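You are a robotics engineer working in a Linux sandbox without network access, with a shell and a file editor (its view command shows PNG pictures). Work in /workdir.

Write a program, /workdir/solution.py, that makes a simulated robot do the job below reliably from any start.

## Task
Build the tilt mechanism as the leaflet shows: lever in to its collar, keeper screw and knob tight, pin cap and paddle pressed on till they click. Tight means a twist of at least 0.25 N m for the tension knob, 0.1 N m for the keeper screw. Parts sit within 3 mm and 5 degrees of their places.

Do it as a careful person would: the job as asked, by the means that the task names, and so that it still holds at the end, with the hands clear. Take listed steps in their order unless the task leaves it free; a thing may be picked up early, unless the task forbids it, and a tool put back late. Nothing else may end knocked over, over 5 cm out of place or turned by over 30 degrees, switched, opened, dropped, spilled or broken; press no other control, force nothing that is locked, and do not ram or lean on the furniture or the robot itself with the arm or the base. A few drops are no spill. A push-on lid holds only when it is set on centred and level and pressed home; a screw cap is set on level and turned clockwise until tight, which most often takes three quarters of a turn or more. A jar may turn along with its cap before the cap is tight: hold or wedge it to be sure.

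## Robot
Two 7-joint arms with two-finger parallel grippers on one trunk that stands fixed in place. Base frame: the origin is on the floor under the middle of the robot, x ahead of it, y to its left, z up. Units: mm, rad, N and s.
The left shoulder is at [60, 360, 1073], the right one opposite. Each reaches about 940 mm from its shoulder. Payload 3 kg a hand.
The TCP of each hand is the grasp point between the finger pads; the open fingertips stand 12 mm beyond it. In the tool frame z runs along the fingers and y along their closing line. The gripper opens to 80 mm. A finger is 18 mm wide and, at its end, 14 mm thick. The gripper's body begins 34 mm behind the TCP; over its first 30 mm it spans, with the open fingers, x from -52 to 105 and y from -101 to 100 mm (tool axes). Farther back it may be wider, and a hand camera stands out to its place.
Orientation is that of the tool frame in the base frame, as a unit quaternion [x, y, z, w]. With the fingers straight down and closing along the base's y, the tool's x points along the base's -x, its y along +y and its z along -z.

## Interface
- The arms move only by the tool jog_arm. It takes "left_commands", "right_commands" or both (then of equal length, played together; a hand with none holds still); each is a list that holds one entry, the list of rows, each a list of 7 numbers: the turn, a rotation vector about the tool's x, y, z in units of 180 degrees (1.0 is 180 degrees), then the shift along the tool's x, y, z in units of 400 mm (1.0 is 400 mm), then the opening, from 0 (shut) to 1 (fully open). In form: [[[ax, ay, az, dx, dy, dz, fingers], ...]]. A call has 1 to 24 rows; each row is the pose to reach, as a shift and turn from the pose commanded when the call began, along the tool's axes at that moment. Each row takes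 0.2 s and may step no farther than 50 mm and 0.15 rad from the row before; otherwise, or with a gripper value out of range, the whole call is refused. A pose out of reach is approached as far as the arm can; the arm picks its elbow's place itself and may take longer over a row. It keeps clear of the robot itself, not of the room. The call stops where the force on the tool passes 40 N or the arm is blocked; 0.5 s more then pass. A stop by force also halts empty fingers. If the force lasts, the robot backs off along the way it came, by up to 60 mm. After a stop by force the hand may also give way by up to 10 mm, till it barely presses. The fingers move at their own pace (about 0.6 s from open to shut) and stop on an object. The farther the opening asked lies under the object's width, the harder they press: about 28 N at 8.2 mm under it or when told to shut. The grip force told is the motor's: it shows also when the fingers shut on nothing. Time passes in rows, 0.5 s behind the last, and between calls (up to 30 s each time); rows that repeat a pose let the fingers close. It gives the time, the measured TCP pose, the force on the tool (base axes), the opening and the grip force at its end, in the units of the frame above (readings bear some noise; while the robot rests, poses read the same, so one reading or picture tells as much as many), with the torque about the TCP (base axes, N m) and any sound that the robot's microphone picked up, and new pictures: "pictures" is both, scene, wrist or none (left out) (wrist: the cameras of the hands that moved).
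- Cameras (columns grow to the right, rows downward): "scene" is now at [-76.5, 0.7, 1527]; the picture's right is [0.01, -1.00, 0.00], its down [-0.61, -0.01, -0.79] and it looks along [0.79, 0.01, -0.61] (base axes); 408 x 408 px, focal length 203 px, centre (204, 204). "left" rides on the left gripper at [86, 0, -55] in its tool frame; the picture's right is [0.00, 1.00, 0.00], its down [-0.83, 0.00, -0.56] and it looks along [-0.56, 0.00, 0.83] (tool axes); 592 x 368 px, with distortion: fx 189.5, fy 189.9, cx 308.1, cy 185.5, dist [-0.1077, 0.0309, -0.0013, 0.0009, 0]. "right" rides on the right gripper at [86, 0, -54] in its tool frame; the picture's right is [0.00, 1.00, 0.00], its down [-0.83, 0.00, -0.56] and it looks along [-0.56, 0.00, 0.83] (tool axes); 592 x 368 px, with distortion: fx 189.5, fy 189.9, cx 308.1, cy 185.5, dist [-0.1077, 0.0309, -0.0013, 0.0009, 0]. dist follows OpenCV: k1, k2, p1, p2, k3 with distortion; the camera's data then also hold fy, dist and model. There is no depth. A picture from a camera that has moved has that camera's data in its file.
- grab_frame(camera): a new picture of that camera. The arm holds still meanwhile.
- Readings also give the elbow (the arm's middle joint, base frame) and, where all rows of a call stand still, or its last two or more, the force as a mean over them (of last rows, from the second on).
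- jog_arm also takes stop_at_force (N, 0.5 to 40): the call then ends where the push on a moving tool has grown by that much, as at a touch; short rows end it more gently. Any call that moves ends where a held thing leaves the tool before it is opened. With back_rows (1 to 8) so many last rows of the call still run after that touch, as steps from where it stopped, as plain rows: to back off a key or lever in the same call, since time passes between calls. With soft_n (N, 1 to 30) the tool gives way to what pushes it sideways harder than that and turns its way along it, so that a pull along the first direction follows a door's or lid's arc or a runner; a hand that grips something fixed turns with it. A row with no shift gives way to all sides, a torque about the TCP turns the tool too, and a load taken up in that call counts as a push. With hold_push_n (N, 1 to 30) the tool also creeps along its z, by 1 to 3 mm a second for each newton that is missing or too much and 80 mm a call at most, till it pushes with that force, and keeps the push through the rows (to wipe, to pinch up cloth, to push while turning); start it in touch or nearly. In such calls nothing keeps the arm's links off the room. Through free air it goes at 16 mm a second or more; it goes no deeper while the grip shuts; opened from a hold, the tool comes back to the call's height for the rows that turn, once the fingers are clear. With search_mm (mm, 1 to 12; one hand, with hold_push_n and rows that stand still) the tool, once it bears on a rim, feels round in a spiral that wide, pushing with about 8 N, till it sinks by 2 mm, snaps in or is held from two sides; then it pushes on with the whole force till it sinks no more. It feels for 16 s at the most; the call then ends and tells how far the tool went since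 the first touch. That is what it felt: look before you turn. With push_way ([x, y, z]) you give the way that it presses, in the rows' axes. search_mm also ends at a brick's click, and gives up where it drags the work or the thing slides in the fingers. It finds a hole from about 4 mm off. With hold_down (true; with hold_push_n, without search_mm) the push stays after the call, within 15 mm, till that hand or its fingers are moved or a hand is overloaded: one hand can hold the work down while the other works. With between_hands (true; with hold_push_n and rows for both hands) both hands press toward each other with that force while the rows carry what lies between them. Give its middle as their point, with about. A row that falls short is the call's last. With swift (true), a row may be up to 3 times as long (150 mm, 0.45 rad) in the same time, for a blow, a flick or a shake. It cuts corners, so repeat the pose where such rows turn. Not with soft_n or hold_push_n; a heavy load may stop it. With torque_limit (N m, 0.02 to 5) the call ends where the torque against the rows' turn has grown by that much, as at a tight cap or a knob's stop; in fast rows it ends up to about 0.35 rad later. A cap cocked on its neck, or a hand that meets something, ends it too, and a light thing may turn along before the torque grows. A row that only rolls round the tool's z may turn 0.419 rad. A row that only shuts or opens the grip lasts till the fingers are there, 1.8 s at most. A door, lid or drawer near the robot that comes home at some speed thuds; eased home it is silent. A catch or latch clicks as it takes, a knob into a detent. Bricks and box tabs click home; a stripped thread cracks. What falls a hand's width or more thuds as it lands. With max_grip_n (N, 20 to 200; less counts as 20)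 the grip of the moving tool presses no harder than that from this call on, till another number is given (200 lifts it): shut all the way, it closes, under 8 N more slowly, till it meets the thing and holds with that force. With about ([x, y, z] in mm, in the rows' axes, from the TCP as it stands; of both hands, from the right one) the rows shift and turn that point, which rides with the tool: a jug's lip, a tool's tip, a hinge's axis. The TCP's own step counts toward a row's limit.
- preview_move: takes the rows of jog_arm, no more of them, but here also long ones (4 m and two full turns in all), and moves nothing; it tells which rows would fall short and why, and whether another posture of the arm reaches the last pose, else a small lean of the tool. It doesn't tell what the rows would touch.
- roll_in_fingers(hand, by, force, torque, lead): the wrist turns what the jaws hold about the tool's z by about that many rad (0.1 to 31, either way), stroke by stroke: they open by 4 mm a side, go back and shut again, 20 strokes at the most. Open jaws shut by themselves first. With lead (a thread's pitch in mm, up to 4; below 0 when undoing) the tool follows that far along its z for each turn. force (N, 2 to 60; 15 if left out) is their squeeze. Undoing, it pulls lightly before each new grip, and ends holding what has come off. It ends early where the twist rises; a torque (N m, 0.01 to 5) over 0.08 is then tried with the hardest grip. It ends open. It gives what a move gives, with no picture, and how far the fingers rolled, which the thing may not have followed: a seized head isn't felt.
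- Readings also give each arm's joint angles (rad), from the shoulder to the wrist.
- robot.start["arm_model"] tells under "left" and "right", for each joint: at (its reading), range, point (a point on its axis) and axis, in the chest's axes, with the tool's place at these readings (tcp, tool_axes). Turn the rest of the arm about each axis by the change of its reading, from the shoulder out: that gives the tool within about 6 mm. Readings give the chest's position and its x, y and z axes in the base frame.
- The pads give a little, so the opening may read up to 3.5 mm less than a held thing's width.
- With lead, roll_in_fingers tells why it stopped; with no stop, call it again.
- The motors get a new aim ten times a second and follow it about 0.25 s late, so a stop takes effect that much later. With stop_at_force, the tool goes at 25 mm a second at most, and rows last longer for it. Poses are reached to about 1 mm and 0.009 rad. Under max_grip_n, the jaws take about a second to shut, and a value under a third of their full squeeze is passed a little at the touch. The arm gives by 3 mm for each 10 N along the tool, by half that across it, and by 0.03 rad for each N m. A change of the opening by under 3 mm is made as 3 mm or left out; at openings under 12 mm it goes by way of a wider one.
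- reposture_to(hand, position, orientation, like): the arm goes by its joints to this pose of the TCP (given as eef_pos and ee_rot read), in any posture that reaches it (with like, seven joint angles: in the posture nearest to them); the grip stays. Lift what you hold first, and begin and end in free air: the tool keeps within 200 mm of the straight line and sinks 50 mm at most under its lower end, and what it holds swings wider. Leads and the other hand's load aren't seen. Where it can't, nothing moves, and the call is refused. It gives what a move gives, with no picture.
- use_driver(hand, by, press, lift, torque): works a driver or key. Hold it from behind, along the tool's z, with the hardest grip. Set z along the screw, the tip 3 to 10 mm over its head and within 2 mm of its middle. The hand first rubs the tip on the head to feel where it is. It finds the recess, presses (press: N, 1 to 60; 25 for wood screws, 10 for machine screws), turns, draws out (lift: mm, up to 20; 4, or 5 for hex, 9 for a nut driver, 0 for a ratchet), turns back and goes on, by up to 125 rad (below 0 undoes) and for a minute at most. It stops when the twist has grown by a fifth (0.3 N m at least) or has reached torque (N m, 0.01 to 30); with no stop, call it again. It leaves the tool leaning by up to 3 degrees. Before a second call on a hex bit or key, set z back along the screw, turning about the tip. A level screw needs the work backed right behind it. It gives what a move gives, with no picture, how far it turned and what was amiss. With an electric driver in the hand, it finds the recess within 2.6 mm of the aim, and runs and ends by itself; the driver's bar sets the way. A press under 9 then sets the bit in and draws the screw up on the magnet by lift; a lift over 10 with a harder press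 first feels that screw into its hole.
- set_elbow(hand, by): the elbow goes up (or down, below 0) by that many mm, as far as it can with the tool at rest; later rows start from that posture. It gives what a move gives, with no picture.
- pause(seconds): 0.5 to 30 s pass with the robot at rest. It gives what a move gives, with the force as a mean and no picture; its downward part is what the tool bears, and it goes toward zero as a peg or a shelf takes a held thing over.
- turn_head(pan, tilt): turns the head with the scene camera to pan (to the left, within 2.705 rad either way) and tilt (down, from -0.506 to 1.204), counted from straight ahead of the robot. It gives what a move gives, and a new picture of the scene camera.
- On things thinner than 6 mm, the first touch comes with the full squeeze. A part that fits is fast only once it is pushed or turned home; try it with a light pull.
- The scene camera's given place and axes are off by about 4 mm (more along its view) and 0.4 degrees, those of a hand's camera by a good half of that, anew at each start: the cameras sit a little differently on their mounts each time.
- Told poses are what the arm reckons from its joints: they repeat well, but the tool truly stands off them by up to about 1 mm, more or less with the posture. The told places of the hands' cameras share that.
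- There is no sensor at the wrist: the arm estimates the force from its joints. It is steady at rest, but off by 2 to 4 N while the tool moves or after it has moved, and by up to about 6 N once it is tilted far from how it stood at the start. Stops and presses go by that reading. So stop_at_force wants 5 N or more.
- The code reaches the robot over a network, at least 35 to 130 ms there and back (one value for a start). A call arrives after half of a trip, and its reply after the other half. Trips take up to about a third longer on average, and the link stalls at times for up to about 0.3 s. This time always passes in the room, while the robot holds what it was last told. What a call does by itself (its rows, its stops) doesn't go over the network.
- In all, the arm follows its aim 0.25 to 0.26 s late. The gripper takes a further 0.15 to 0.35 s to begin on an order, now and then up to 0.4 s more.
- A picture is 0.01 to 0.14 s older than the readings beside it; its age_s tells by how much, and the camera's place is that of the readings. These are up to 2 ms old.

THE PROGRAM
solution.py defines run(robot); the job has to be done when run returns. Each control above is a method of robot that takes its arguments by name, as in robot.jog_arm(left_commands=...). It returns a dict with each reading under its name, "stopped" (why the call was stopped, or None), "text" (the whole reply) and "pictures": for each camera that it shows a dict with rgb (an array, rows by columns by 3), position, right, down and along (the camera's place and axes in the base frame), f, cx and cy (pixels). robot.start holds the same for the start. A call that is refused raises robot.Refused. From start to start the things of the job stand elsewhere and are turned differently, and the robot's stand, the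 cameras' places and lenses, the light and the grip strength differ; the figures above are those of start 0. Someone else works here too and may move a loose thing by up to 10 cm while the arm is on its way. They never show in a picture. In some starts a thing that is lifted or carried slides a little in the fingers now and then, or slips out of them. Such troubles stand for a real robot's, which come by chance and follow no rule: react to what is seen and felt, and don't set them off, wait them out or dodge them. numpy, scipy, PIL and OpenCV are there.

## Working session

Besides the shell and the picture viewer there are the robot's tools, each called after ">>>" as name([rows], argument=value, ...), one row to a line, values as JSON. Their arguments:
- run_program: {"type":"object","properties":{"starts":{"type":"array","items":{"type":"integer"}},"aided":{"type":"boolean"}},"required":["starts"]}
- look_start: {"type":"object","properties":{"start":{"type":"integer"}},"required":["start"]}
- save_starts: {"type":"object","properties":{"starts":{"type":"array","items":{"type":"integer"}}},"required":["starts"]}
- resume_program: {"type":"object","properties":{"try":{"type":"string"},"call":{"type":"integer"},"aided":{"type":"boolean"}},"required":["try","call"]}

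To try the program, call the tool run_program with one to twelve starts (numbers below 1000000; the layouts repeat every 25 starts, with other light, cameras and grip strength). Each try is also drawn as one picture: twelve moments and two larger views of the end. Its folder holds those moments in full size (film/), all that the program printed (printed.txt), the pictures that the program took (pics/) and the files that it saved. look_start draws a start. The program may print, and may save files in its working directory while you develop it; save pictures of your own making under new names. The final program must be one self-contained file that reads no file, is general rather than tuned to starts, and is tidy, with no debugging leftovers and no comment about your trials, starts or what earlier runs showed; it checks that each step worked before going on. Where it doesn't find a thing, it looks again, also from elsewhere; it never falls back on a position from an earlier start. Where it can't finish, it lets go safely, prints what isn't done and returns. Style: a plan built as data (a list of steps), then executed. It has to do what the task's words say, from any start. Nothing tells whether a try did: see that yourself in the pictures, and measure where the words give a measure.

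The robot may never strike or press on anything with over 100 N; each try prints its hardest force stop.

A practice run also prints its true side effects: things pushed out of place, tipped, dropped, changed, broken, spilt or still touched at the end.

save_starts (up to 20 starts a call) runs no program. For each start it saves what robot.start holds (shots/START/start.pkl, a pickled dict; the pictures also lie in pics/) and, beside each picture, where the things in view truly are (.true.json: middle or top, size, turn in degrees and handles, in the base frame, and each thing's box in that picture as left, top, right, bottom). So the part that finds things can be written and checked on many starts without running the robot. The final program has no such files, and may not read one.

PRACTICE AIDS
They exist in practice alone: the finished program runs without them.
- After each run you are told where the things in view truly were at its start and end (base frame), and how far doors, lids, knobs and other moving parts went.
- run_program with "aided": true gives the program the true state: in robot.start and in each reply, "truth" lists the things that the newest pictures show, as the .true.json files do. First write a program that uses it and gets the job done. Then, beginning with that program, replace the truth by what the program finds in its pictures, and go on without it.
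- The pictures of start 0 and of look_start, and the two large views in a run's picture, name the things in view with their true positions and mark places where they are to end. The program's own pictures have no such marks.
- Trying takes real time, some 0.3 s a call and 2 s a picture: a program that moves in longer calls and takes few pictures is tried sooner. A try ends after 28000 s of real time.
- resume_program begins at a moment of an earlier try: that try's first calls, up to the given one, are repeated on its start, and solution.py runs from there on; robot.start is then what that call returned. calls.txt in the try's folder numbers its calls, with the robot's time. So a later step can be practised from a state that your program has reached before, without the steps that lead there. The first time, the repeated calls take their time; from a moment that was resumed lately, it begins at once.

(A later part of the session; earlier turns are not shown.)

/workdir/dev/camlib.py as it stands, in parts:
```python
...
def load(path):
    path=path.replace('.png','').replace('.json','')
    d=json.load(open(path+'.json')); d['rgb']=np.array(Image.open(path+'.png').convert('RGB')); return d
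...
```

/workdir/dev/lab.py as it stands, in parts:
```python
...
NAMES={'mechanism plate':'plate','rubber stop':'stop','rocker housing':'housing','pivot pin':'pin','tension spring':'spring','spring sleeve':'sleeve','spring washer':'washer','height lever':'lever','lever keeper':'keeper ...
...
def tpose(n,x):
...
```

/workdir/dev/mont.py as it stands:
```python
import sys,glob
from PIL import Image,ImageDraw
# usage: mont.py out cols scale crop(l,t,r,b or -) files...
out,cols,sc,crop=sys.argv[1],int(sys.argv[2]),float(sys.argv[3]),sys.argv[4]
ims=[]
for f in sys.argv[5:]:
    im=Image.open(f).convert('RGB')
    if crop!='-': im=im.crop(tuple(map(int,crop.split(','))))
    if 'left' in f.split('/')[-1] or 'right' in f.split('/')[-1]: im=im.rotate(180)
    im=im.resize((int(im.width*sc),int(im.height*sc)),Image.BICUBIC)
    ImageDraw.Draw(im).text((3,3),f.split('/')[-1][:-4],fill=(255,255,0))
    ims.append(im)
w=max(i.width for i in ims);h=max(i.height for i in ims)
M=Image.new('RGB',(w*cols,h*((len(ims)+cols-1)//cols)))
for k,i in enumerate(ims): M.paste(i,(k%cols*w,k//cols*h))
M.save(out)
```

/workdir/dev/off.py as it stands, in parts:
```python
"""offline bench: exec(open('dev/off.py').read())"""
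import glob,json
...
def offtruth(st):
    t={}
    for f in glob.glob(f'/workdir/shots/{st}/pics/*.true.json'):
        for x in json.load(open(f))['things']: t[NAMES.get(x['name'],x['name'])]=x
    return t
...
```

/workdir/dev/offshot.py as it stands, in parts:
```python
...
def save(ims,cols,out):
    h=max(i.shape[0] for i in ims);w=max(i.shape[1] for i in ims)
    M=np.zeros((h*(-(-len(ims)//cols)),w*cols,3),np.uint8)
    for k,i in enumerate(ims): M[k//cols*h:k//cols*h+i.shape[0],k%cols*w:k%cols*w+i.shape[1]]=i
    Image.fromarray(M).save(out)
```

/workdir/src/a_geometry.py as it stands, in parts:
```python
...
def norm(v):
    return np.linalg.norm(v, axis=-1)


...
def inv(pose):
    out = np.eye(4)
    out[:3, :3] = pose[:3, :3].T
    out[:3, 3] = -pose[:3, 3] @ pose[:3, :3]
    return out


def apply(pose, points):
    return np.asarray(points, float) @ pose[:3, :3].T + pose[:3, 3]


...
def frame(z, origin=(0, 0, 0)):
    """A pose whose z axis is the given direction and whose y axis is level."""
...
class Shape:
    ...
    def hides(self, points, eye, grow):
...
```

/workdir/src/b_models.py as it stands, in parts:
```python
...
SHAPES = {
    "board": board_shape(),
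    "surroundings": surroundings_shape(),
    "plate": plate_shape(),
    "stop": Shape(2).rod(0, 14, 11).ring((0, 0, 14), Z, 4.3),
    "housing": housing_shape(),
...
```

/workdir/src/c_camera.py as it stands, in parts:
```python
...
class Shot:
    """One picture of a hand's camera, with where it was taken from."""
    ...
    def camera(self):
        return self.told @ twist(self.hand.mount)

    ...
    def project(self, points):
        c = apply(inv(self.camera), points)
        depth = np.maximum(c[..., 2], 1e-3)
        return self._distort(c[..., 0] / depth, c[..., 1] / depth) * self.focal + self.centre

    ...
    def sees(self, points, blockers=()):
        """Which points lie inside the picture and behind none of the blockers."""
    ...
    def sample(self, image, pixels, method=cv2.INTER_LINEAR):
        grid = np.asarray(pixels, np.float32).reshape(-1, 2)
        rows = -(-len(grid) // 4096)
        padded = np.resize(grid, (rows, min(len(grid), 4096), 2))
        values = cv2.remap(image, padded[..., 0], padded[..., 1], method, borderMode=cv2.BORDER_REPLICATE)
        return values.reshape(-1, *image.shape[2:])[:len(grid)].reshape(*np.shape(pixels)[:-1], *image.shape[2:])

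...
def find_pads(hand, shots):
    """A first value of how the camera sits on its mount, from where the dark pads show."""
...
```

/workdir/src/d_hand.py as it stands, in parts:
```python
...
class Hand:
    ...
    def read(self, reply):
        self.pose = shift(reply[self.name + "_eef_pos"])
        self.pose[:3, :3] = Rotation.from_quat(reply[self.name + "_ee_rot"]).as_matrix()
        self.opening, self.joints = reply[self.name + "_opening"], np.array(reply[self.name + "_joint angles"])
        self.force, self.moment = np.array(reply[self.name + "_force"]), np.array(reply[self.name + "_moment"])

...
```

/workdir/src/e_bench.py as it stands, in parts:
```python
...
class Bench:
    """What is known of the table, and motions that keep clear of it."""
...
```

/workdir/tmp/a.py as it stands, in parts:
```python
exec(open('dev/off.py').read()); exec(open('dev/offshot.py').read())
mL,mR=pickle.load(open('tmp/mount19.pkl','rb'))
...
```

View /workdir/tmp/m.png

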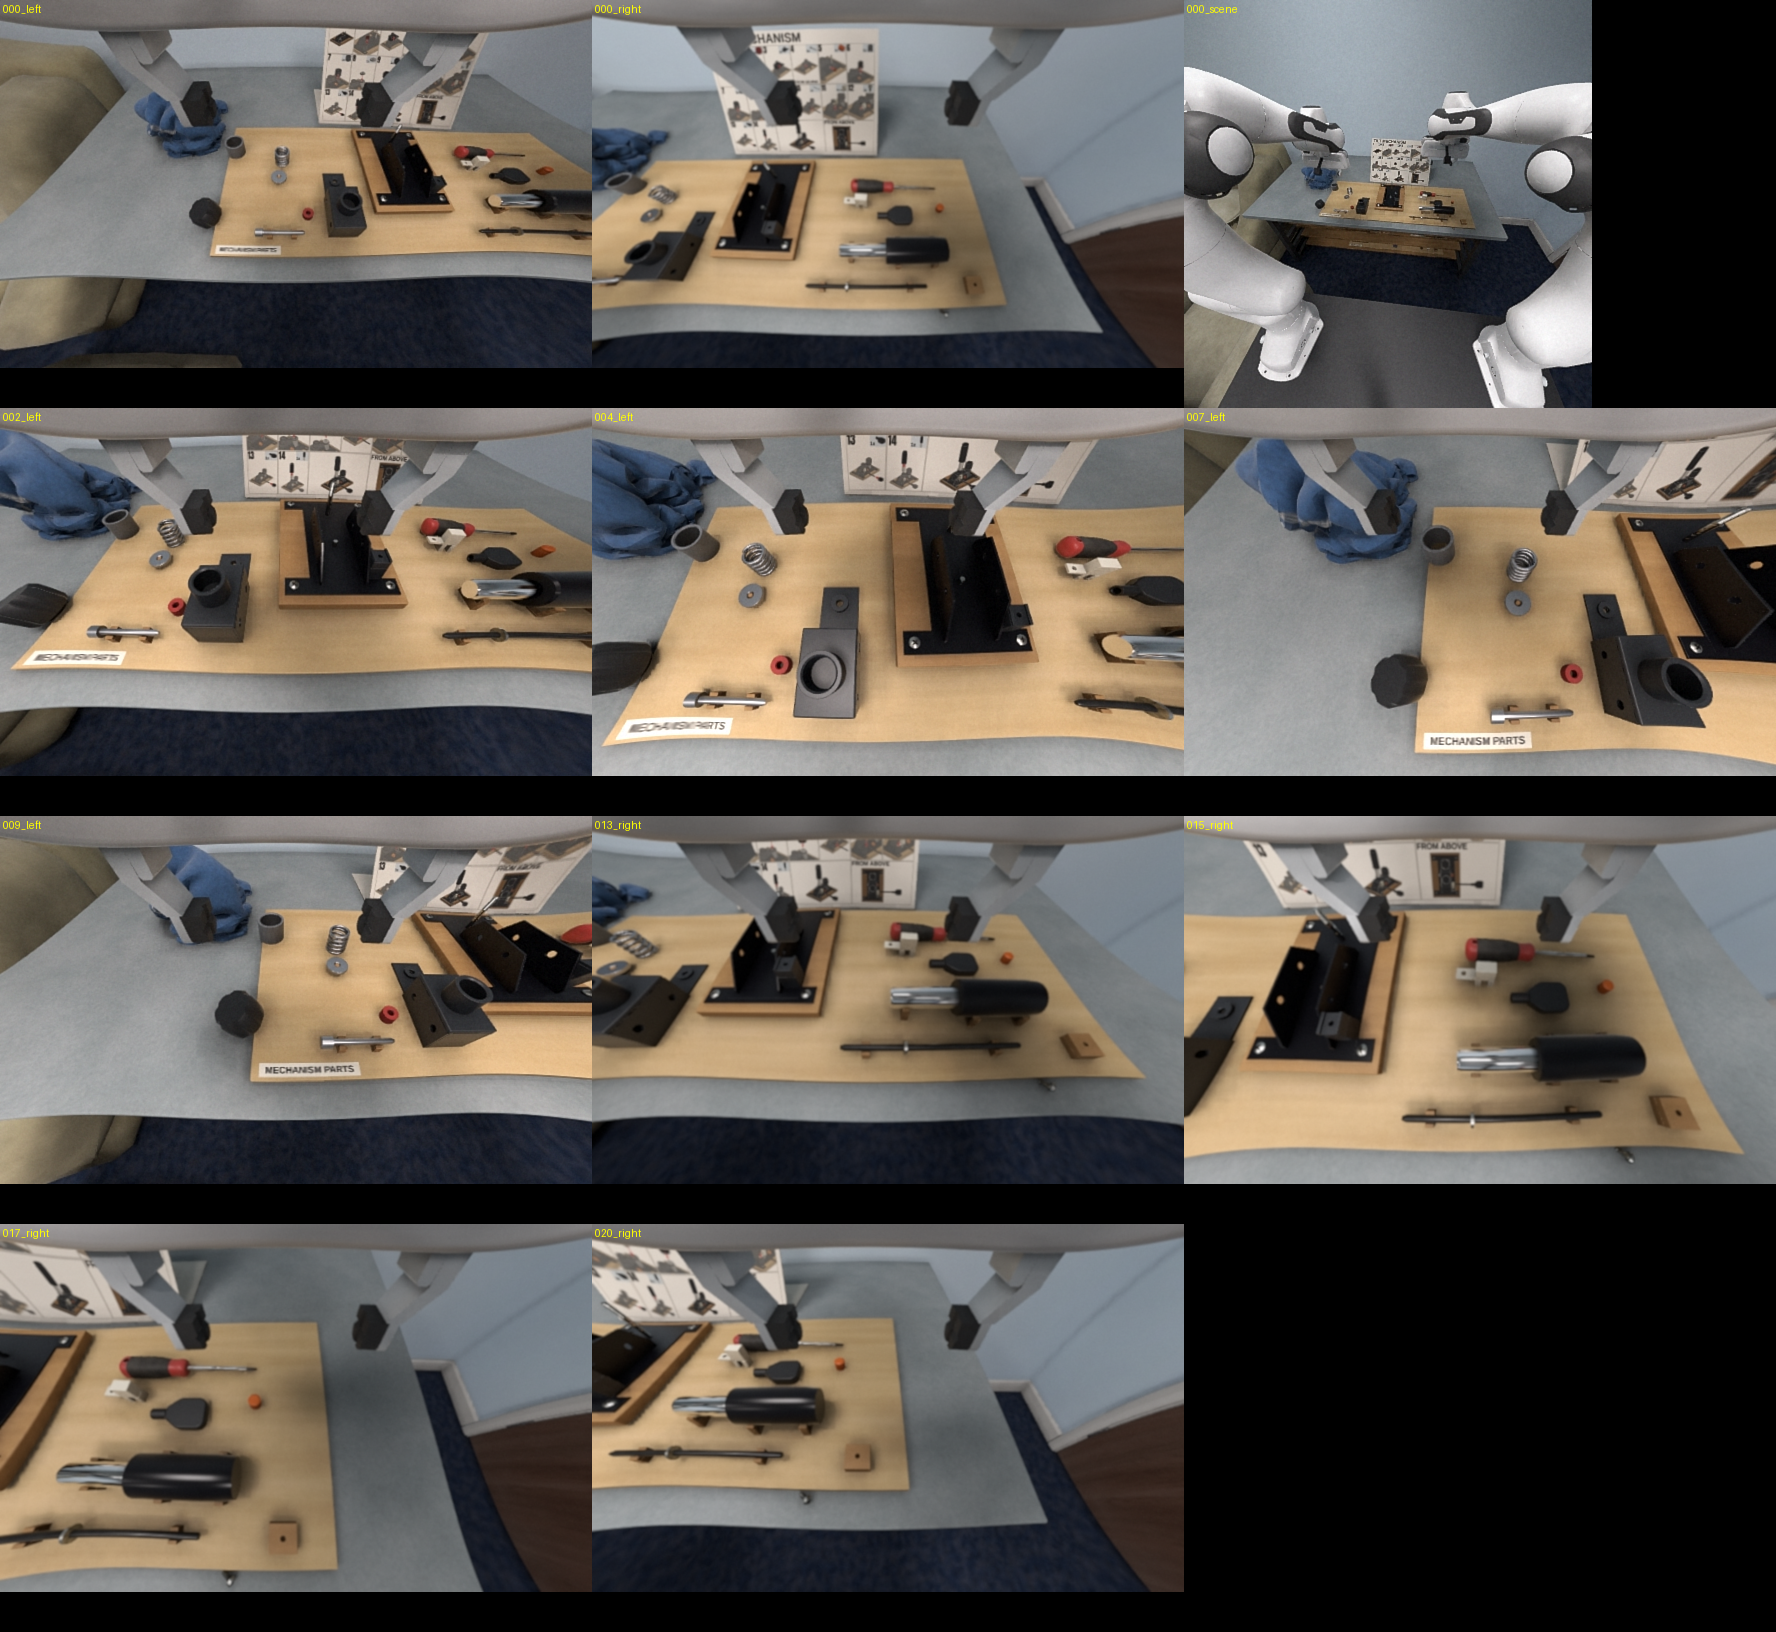

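```bash
cd /workdir; f=""; for s in 0 1 2 3 4 5 7 8 9 10 11; do f="$f runs/026_start$s/pics/007_left.png runs/026_start$s/pics/017_right.png"; done; python3 dev/mont.py tmp/m.png 4 0.85 0,0,592,290 $f; python3 - <<'E'
import pickle
d=pickle.load(open('runs/026_start6/survey.pkl','rb'))
t=d[0]['truth']; print(type(t)); 
t=t['things'] if isinstance(t,dict) else t
for x in t: print(x)
E
```

```text
<class 'list'>
{'name': 'mechanism plate', 'centre': [790.0, 90.0, 790.0], 'size': [176.0, 250.0, 82.0], 'yaw': -90.0, 'tilt': 0, 'foot_top_z': [749.0, 831.0]}
{'name': 'rubber stop', 'centre': [666.0, 316.0, 756.0], 'size': [22.0, 21.0, 14.0], 'yaw': -2.0, 'tilt': 0, 'foot_top_z': [749.0, 763.0]}
{'name': 'rocker housing', 'centre': [695.0, 250.0, 787.0], 'size': [58.0, 150.0, 77.0], 'yaw': -90.0, 'tilt': 0, 'foot_top_z': [749.0, 826.0]}
{'name': 'pivot pin', 'centre': [626.0, 371.0, 763.0], 'size': [16.0, 16.0, 92.0], 'yaw': -180.0, 'tilt': 90, 'foot_top_z': [754.0, 772.0]}
{'name': 'tension spring', 'centre': [805.0, 368.0, 769.0], 'size': [35.0, 33.0, 40.0], 'yaw': -98.0, 'tilt': 0, 'foot_top_z': [749.0, 789.0]}
{'name': 'spring sleeve', 'centre': [839.0, 483.0, 767.0], 'size': [46.0, 46.0, 37.0], 'yaw': 41.0, 'tilt': 0, 'foot_top_z': [749.0, 786.0]}
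{'name': 'spring washer', 'centre': [755.0, 375.0, 758.0], 'size': [35.0, 33.0, 5.0], 'yaw': -90.0, 'tilt': 0, 'foot_top_z': [756.0, 761.0]}
{'name': 'height lever', 'centre': [621.0, -140.0, 763.0], 'size': [18.0, 18.0, 220.0], 'yaw': -180.0, 'tilt': 90, 'foot_top_z': [752.0, 773.0]}
{'name': 'lever keeper', 'centre': [793.0, -112.0, 769.0], 'size': [15.0, 52.0, 40.0], 'yaw': 176.0, 'tilt': 0, 'foot_top_z': [749.0, 789.0]}
{'name': 'short gas lift', 'centre': [682.0, -190.0, 777.0], 'size': [50.0, 49.0, 200.0], 'yaw': 0.0, 'tilt': 90, 'foot_top_z': [752.0, 802.0]}
{'name': 'pin cap', 'centre': [780.0, -302.0, 757.0], 'size': [17.0, 17.0, 17.0], 'yaw': 22.0, 'tilt': 0, 'foot_top_z': [749.0, 766.0]}
{'name': 'tension knob', 'centre': [662.0, 516.0, 765.0], 'size': [54.0, 54.0, 42.0], 'yaw': 74.0, 'tilt': 22, 'foot_top_z': [733.0, 797.0]}
{'name': 'keeper screw', 'centre': [577.0, -279.0, 744.0], 'size': [11.0, 11.0, 16.0], 'yaw': 148.0, 'tilt': 76, 'foot_top_z': [736.0, 753.0]}
{'name': 'height paddle', 'centre': [763.0, -199.0, 757.0], 'size': [16.0, 44.0, 78.0], 'yaw': 94.0, 'tilt': 90, 'foot_top_z': [749.0, 765.0]}
{'name': 'mechanism parts board', 'centre': [760.0, 50.0, 757.0], 'size': [900.0, 350.0, 34.0], 'yaw': -90.0, 'tilt': 0, 'foot_top_z': [740.0, 774.0]}
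{'name': 'cross screwdriver', 'centre': [835.0, -200.0, 764.0], 'size': [204.0, 34.0, 31.0], 'yaw': -90.0, 'tilt': 0, 'foot_top_z': [749.0, 780.0], 'handles': [[835.0, -144.0, 764.0]]}Traceback (most recent call last):
  File "/workdir/dev/mont.py", line 7, in <module>
    im=Image.open(f).convert('RGB')
       ~~~~~~~~~~^^^
    fp = builtins.open(filename, "rb")
FileNotFoundError: [Errno 2] No such file or directory: 'runs/026_start1/pics/007_left.png'
```

View /workdir/tmp/m.png

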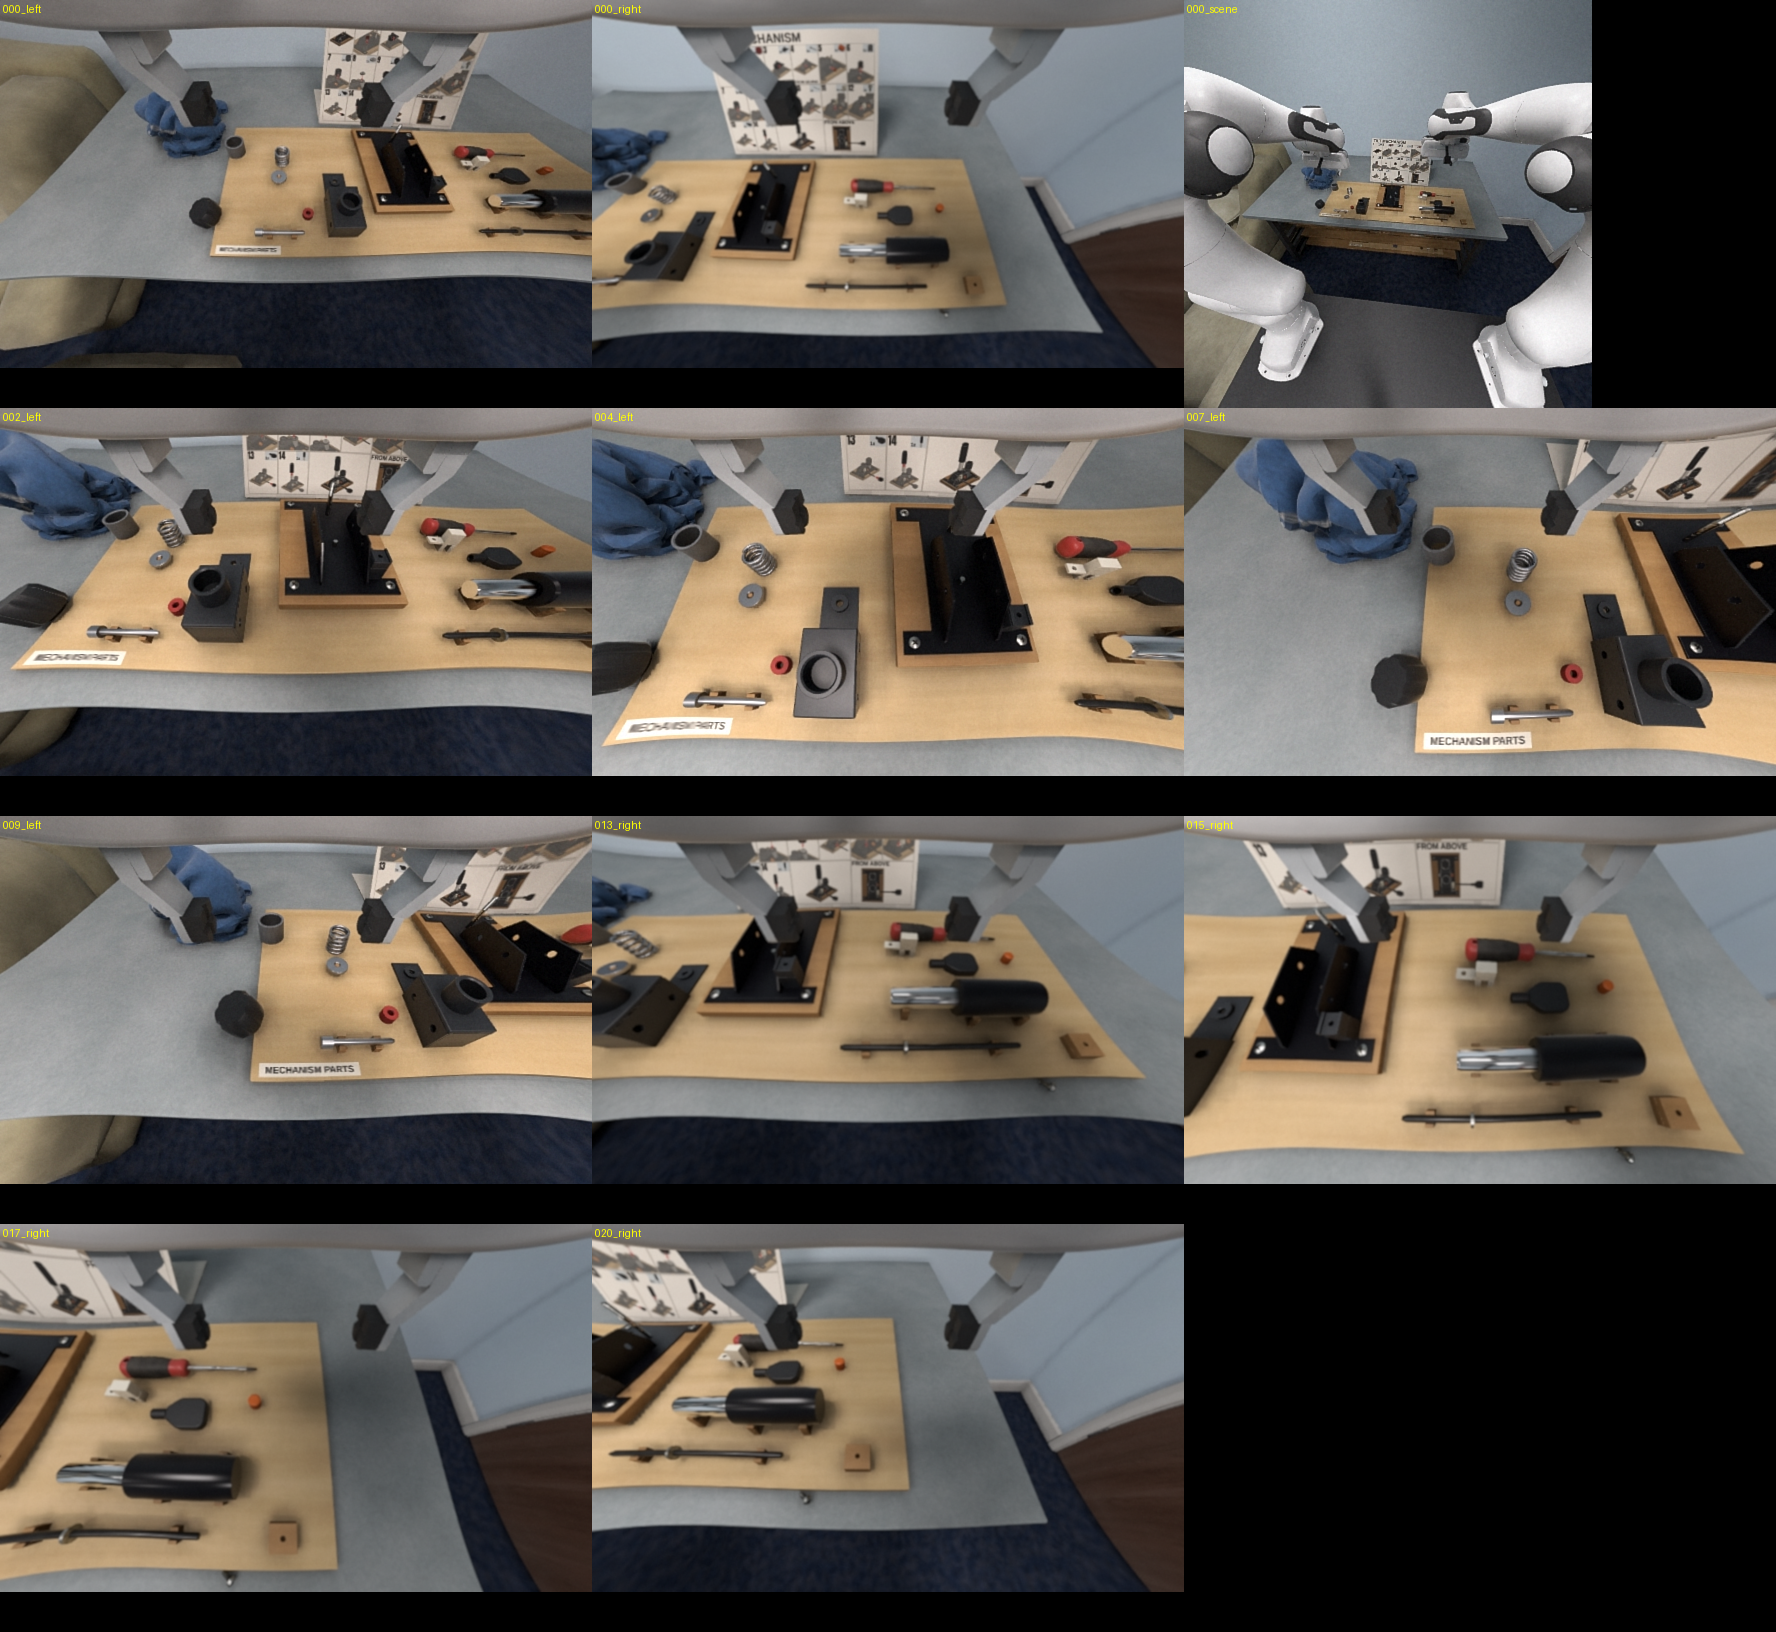

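```bash
cd /workdir; python3 - <<'E'
exec(open('dev/off.py').read()); exec(open('dev/offshot.py').read())
ims=[]
for s in (0,1,2,3,4,5,7,8,9,10,11):
    d=pickle.load(open(f'runs/026_start{s}/survey.pkl','rb'))
    for k in (2,6):
        im=cv2.resize(np.ascontiguousarray(d[k]['pic']['rgb'][::-1,::-1][70:,100:]),None,fx=.8,fy=.8,interpolation=cv2.INTER_AREA); cv2.putText(im,str(s),(5,20),0,.7,(255,255,0),2); ims.append(im)
save(ims,4,'tmp/m.png')
E
```

```text
(no output)
```

View /workdir/tmp/m.png

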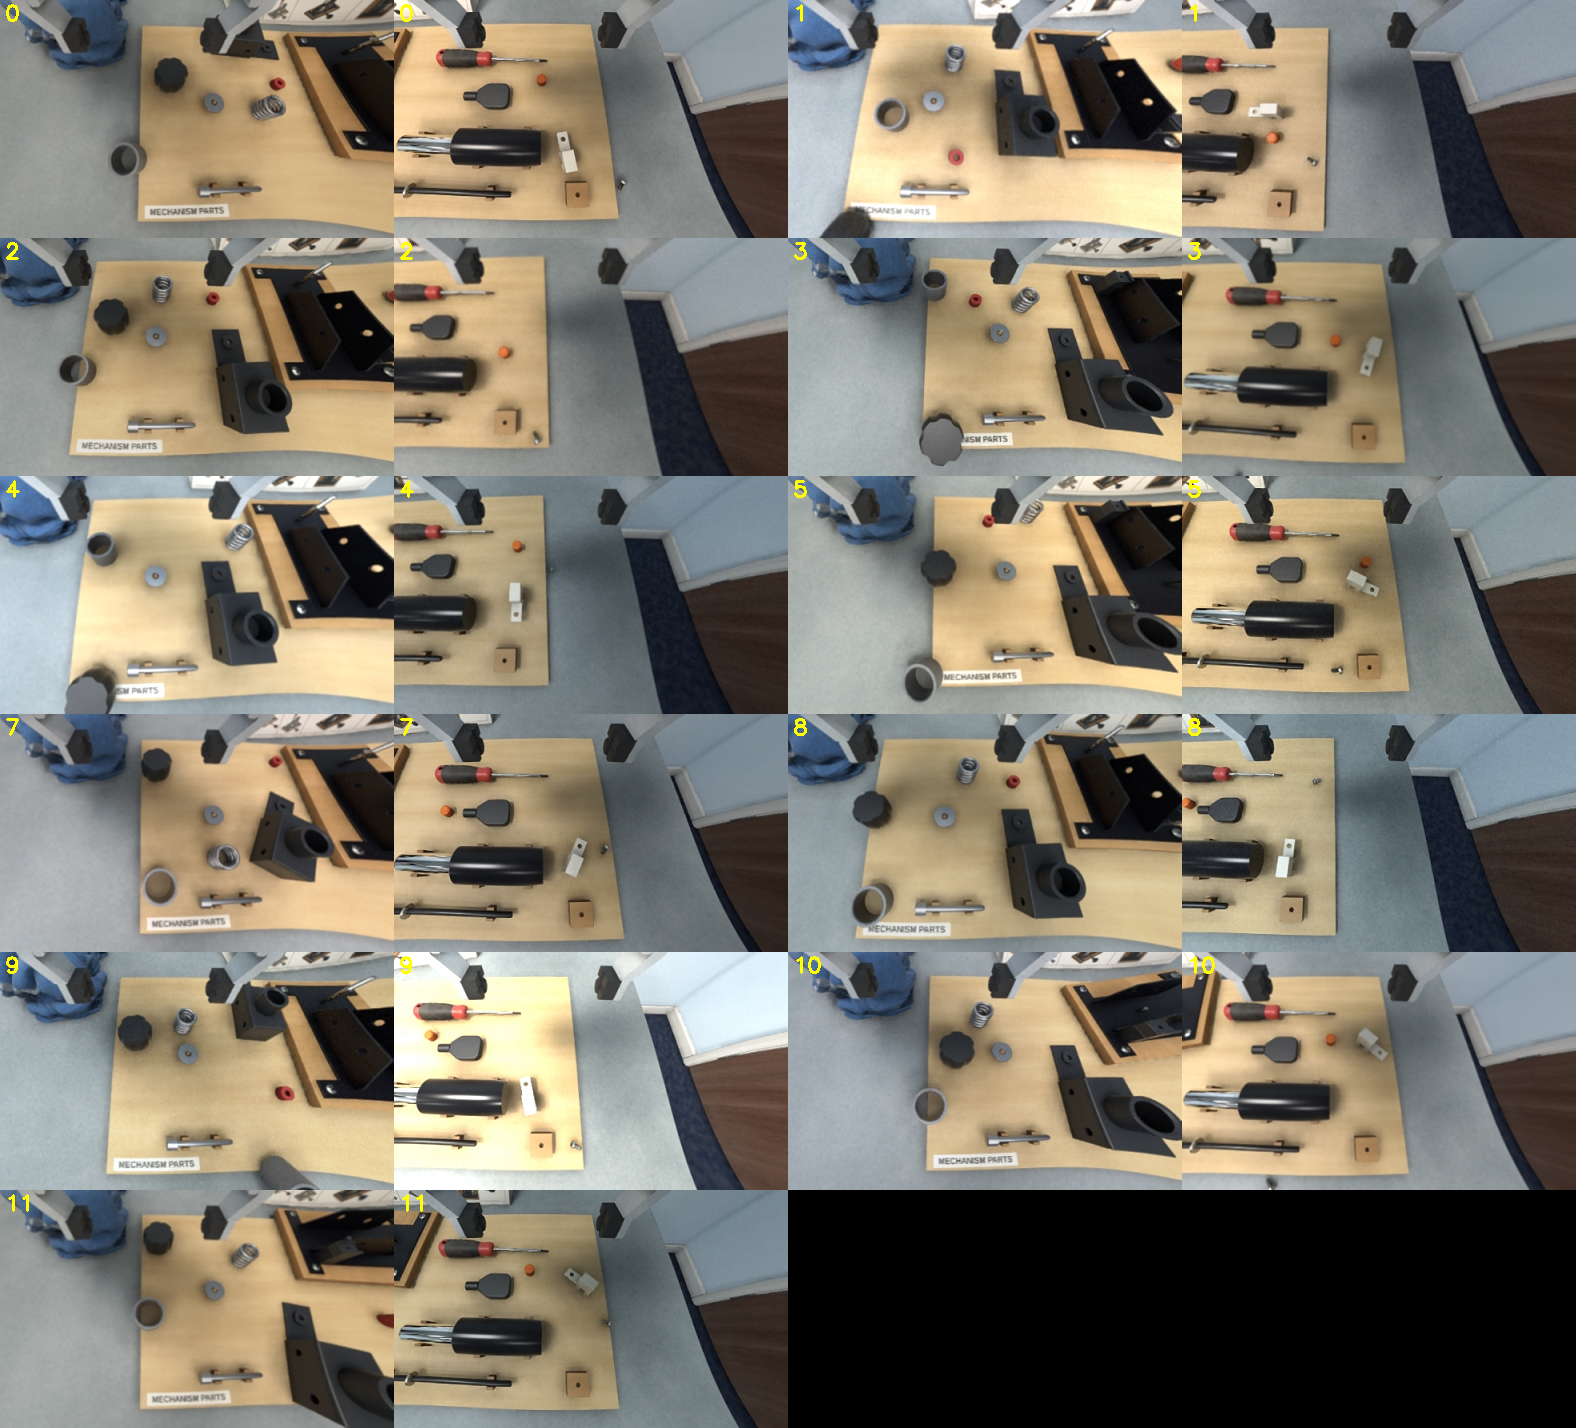

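```bash
cd /workdir; cat > dev/surv.py <<'E'
"""survey data helpers: exec after off.py/offshot.py"""
def loadsurvey(st):
    import glob
    class Rb: start=pickle.load(open(f'/workdir/shots/{st}/start.pkl','rb'))
    B=Bench(Rb); H={h.name:h for h in B.hands}
    shots=[Shot(Rb.start['pictures'][h.name],h) for h in B.hands]; T=offtruth(st)
    for d in pickle.load(open(sorted(glob.glob(f'/workdir/runs/02[67]_start{st}/survey.pkl'))[-1],'rb')):
        h=H[d['hand']]; h.pose,h.opening=d['pose'],d['opening']; shots.append(Shot(d['pic'],h))
        for x in d['truth'] or []: T[NAMES.get(x['name'],x['name'])]=x
    return B,shots,T
E
python3 - <<'E'
exec(open('dev/off.py').read()); exec(open('dev/offshot.py').read()); exec(open('dev/surv.py').read())
import collections
np.set_printoptions(precision=2)
S=collections.defaultdict(list)
for st in range(12):
    B,shots,T=loadsurvey(st)
    for h in B.hands: find_pads(h,[s for s in shots if s.hand is h][:3])
    bx=T['mechanism parts board']; c=bx['centre']
    P={n:tpose(n,x) for n,x in T.items() if n in SHAPES}; P['screwdriver']=frame((0,1,.04),(c[0]+76,c[1]-351,757.5))
    g=np.array([(c[0]+x,c[1]+y,749) for x in range(-160,161,10) for y in range(-430,431,10)],float)
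    tb=np.array([(c[0]+x,c[1]+y,740) for x in range(-160,100,10) for y in (-470,-490,470,490)],float)
    for h in B.hands:
        ss=[s for s in shots[2:] if s.hand is h]
        w=np.median(np.vstack([s.sample(s.smooth,s.project(g[s.sees(g)])) for s in ss]),0)
        if st<4 or st==9: print(st,h.name,w)
        def feat(px):
            l=np.log((px+10)/(w+10)); return np.c_[l[:,1],l[:,0]-l[:,1],l[:,2]-l[:,1]]
        for s in ss:
            for nm,pts in (('wood',g),('table',tb)):
                k=s.sees(pts,[(SHAPES[n],p) for n,p in P.items()])
                if k.any(): S[nm].append(feat(s.sample(s.smooth,s.project(pts[k]))))
            for n,p in P.items():
                sh=SHAPES[n]; pts=sh.cloud; m=pts.mean(0)
                parts={n:pts}
                if n=='plate': parts={'plate':pts[pts[:,2]>20],'base':pts[pts[:,2]<17]}
                if n=='gas lift': parts={'chrome':pts[pts[:,2]<80],'gas':pts[pts[:,2]>90]}
                if n=='screwdriver': parts={'dred':pts[(pts[:,2]>103)&(pts[:,2]<120)],'dgrip':pts[(pts[:,2]>130)&(pts[:,2]<185)]}
                for nm,q in parts.items():
                    if nm not in('plate','base'): q=q.mean(0)+(q-q.mean(0))*.7
                    else: q=q[~sh.hides(q,apply(inv(p),s.camera[:3,3]),-.3)]
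                    q=apply(p,q); 
                    if norm(q.mean(0)-s.camera[:3,3])>380: continue
                    k=s.sees(q,[(SHAPES[m],pp) for m,pp in P.items() if m!=n])
                    if k.any(): S[nm].append(feat(s.sample(s.smooth,s.project(q[k]))))
for n,v in S.items():
    v=np.vstack(v); print('%-10s'%n,*[np.percentile(v[:,i],(10,50,90)) for i in range(3)])
E
```

```text
0 left [174.04 143.09 102.76]
0 right [188.89 156.86 113.82]
1 left [196.79 167.33 130.33]
1 right [186.64 157.51 120.25]
2 left [167.94 141.58 101.72]
2 right [201.2  169.36 124.65]
3 left [185.28 158.15 118.92]
3 right [164.92 141.43 104.08]
9 left [180.39 157.38 119.2 ]
9 right [253.27 243.86 183.09]
wood       [-0.19  0.13  0.29] [-0.03 -0.01  0.  ] [-0.02  0.    0.03]
table      [-0.37 -0.05  0.12] [-0.22 -0.2  -0.18] [0.26 0.28 0.29]
plate      [-2.43 -1.54 -0.77] [-0.21 -0.14  0.04] [0.05 0.32 0.4 ]
base       [-0.69 -0.37  0.  ] [0.   0.05 0.14] [-0.16 -0.05 -0.  ]
stop       [-1.46 -0.92 -0.56] [0.53 0.65 0.8 ] [0.07 0.19 0.22]
pin        [-0.48 -0.14  0.27] [-0.17 -0.14 -0.03] [0.07 0.25 0.28]
spring     [-0.67 -0.3  -0.02] [-0.16 -0.12 -0.09] [0.17 0.23 0.28]
washer     [-0.33 -0.12  0.03] [-0.21 -0.19 -0.08] [0.19 0.3  0.32]
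housing    [-1.55 -1.05 -0.61] [-0.21 -0.16 -0.04] [0.1  0.28 0.33]
sleeve     [-1.24 -0.64 -0.29] [-0.18 -0.13 -0.03] [0.08 0.23 0.28]
knob       [-1.21 -1.03 -0.69] [-0.2  -0.16 -0.06] [0.14 0.28 0.32]
lever      [-1.32 -0.86 -0.35] [-0.14 -0.07 -0.01] [0.04 0.16 0.26]
chrome     [-0.51 -0.11  0.22] [-0.23 -0.18 -0.05] [0.14 0.28 0.32]
gas        [-1.73 -1.5  -1.1 ] [-0.22 -0.17 -0.08] [0.27 0.34 0.38]
paddle     [-1.44 -0.97 -0.64] [-0.21 -0.16 -0.06] [0.21 0.29 0.32]
keeper     [-0.41 -0.01  0.34] [-0.14 -0.11 -0.04] [0.11 0.18 0.22]
cap        [-1.01 -0.51 -0.2 ] [0.33 0.44 0.52] [-0.44 -0.31 -0.19]
dred       [-1.26 -0.83 -0.52] [0.46 0.63 0.73] [0.09 0.19 0.23]
dgrip      [-1.39 -0.95 -0.65] [-0.13 -0.1   0.  ] [0.15 0.21 0.24]
screw      [-0.93 -0.58 -0.15] [-0.18 -0.1  -0.01] [0.02 0.16 0.26]
```

```bash
cd /workdir; python3 - <<'E'
exec(open('dev/off.py').read())
for st in range(20):
    t=offtruth(st); b=t['pin']['centre'][1]-321
    s='%2d b%4d '%(st,b)
    for n in ('plate','stop','housing','spring','sleeve','knob','keeper','cap','screw'):
        if n in t:
            x=t[n]; s+='%s(%d,%d%s%s) '%(n[:3],x['centre'][0],x['centre'][1]-b,',%d'%x['yaw'] if n in('plate','housing','keeper') else '',' t%d z%d'%(x['tilt'],x['centre'][2]) if x['tilt']>3 else '')
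    print(s)
E
```

```text
 0 b   0 pla(790,40,-90) sto(793,190) hou(883,233,175) spr(742,238) sle(668,465 t16 z764) kno(799,399) kee(678,-375,100) cap(793,-341) scr(626,-462 t76 z744) 
 1 b 119 pla(787,37,-91) sto(672,290) hou(745,189,-94) spr(833,285) sle(731,385) kno(573,433 t22 z765) kee(735,-356,-179) cap(697,-370) scr(664,-431 t76 z753) 
 2 b  98 pla(798,43,-89) sto(837,217) hou(701,201,-89) spr(845,315) sle(703,445) kno(788,399) kee(740,-89,-149) cap(732,-380) scr(614,-432 t75 z753) 
 3 b   6 pla(778,55,86) sto(829,357) hou(701,199,-91) spr(823,268) sle(854,434) kno(617,424) kee(721,-404,-110) cap(750,-352) scr(552,-218 t76 z744) 
 4 b 100 pla(797,43,-89) sto(677,161) hou(711,220,-89) spr(823,178) sle(801,415) kno(601,408) kee(713,-404,-89) cap(815,-396) 
 5 b  -6 pla(801,62,90) sto(872,338) hou(704,199,-91) spr(890,251) sle(611,461 t16 z764) kno(764,440) kee(737,-387,-27) cap(780,-398) scr(617,-346 t76 z753) 
 6 b  50 pla(790,40,-90) sto(666,266) hou(695,200,-90) spr(805,318) sle(839,433) kno(662,466 t22 z765) kee(793,-162,176) cap(780,-352) scr(577,-329 t76 z744) 
 7 b   0 pla(790,40,-90) sto(875,160) hou(728,210,-120) spr(685,328) sle(650,423) kno(847,422) kee(694,-386,63) cap(766,-178) scr(702,-436 t75 z753) 
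 8 b 100 pla(822,28,-91) sto(822,195) hou(695,200,-90) spr(836,283) sle(633,423) kno(762,438) kee(688,-381,87) cap(775,-182) 
 9 b  50 pla(790,40,-90) sto(687,170) hou(858,192,-96) spr(810,328) sle(576,213 t22 z765) kno(787,412) kee(687,-371,103) cap(787,-186) scr(616,-440 t76 z753) 
10 b   0 pla(838,19,-170) sto(656,120) hou(695,200,-90) spr(820,357) sle(672,445) kno(753,405) kee(765,-408,-44) cap(781,-342) scr(572,-258 t76 z744) 
11 b   0 pla(855,19,176) sto(703,32) hou(656,186,-102) spr(818,260) sle(714,437) kno(851,419) kee(770,-401,139) cap(793,-318) scr(704,-443 t75 z753) 
12 b  50 pla(790,40,-90) sto(642,109) hou(695,200,-90) spr(863,213) sle(569,232 t16 z764) kno(722,418) kee(686,-381,-91) cap(824,-384) scr(581,-403 t76 z744) 
13 b   0 pla(791,23,5) sto(814,234) hou(695,200,-90) spr(868,296) sle(663,459 t22 z765) kno(813,407) kee(811,-399,127) cap(781,-349) scr(691,-414 t76 z753) 
14 b   0 pla(790,40,-90) sto(760,224) hou(638,183,90) spr(862,287) sle(634,462 t18 z765) kno(711,412) kee(727,-377,-127) cap(784,-340) scr(683,-435 t76 z753) 
15 b  10 pla(793,38,-91) sto(813,358) hou(838,190,-80) spr(869,368) sle(659,447) kno(741,400) kee(756,-148,88) cap(689,-392) scr(563,-268 t76 z744) 
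16 b  12 pla(792,36,-91) sto(796,266) hou(700,198,-91) spr(863,287) sle(724,426) kno(852,398) kee(766,-137,106) cap(708,-103) scr(572,-197 t76 z744) 
17 b  -9 pla(711,40,81) sto(680,288) hou(700,199,-91) spr(820,257) sle(601,457 t15 z764) kno(732,406) kee(658,-368,-98) cap(859,-117) scr(575,-175 t180 z748) 
18 b   0 pla(790,40,-90) sto(798,346) hou(714,198,91) spr(699,295) sle(570,280 t16 z764) kno(697,467 t20 z765) kee(811,-400,136) cap(740,-113) scr(679,-419 t76 z753) 
19 b 100 pla(790,40,-90) sto(664,370) hou(695,200,-90) spr(841,261) sle(701,460 t20 z765) kno(784,414) kee(779,-314,77) cap(795,-382) 
```

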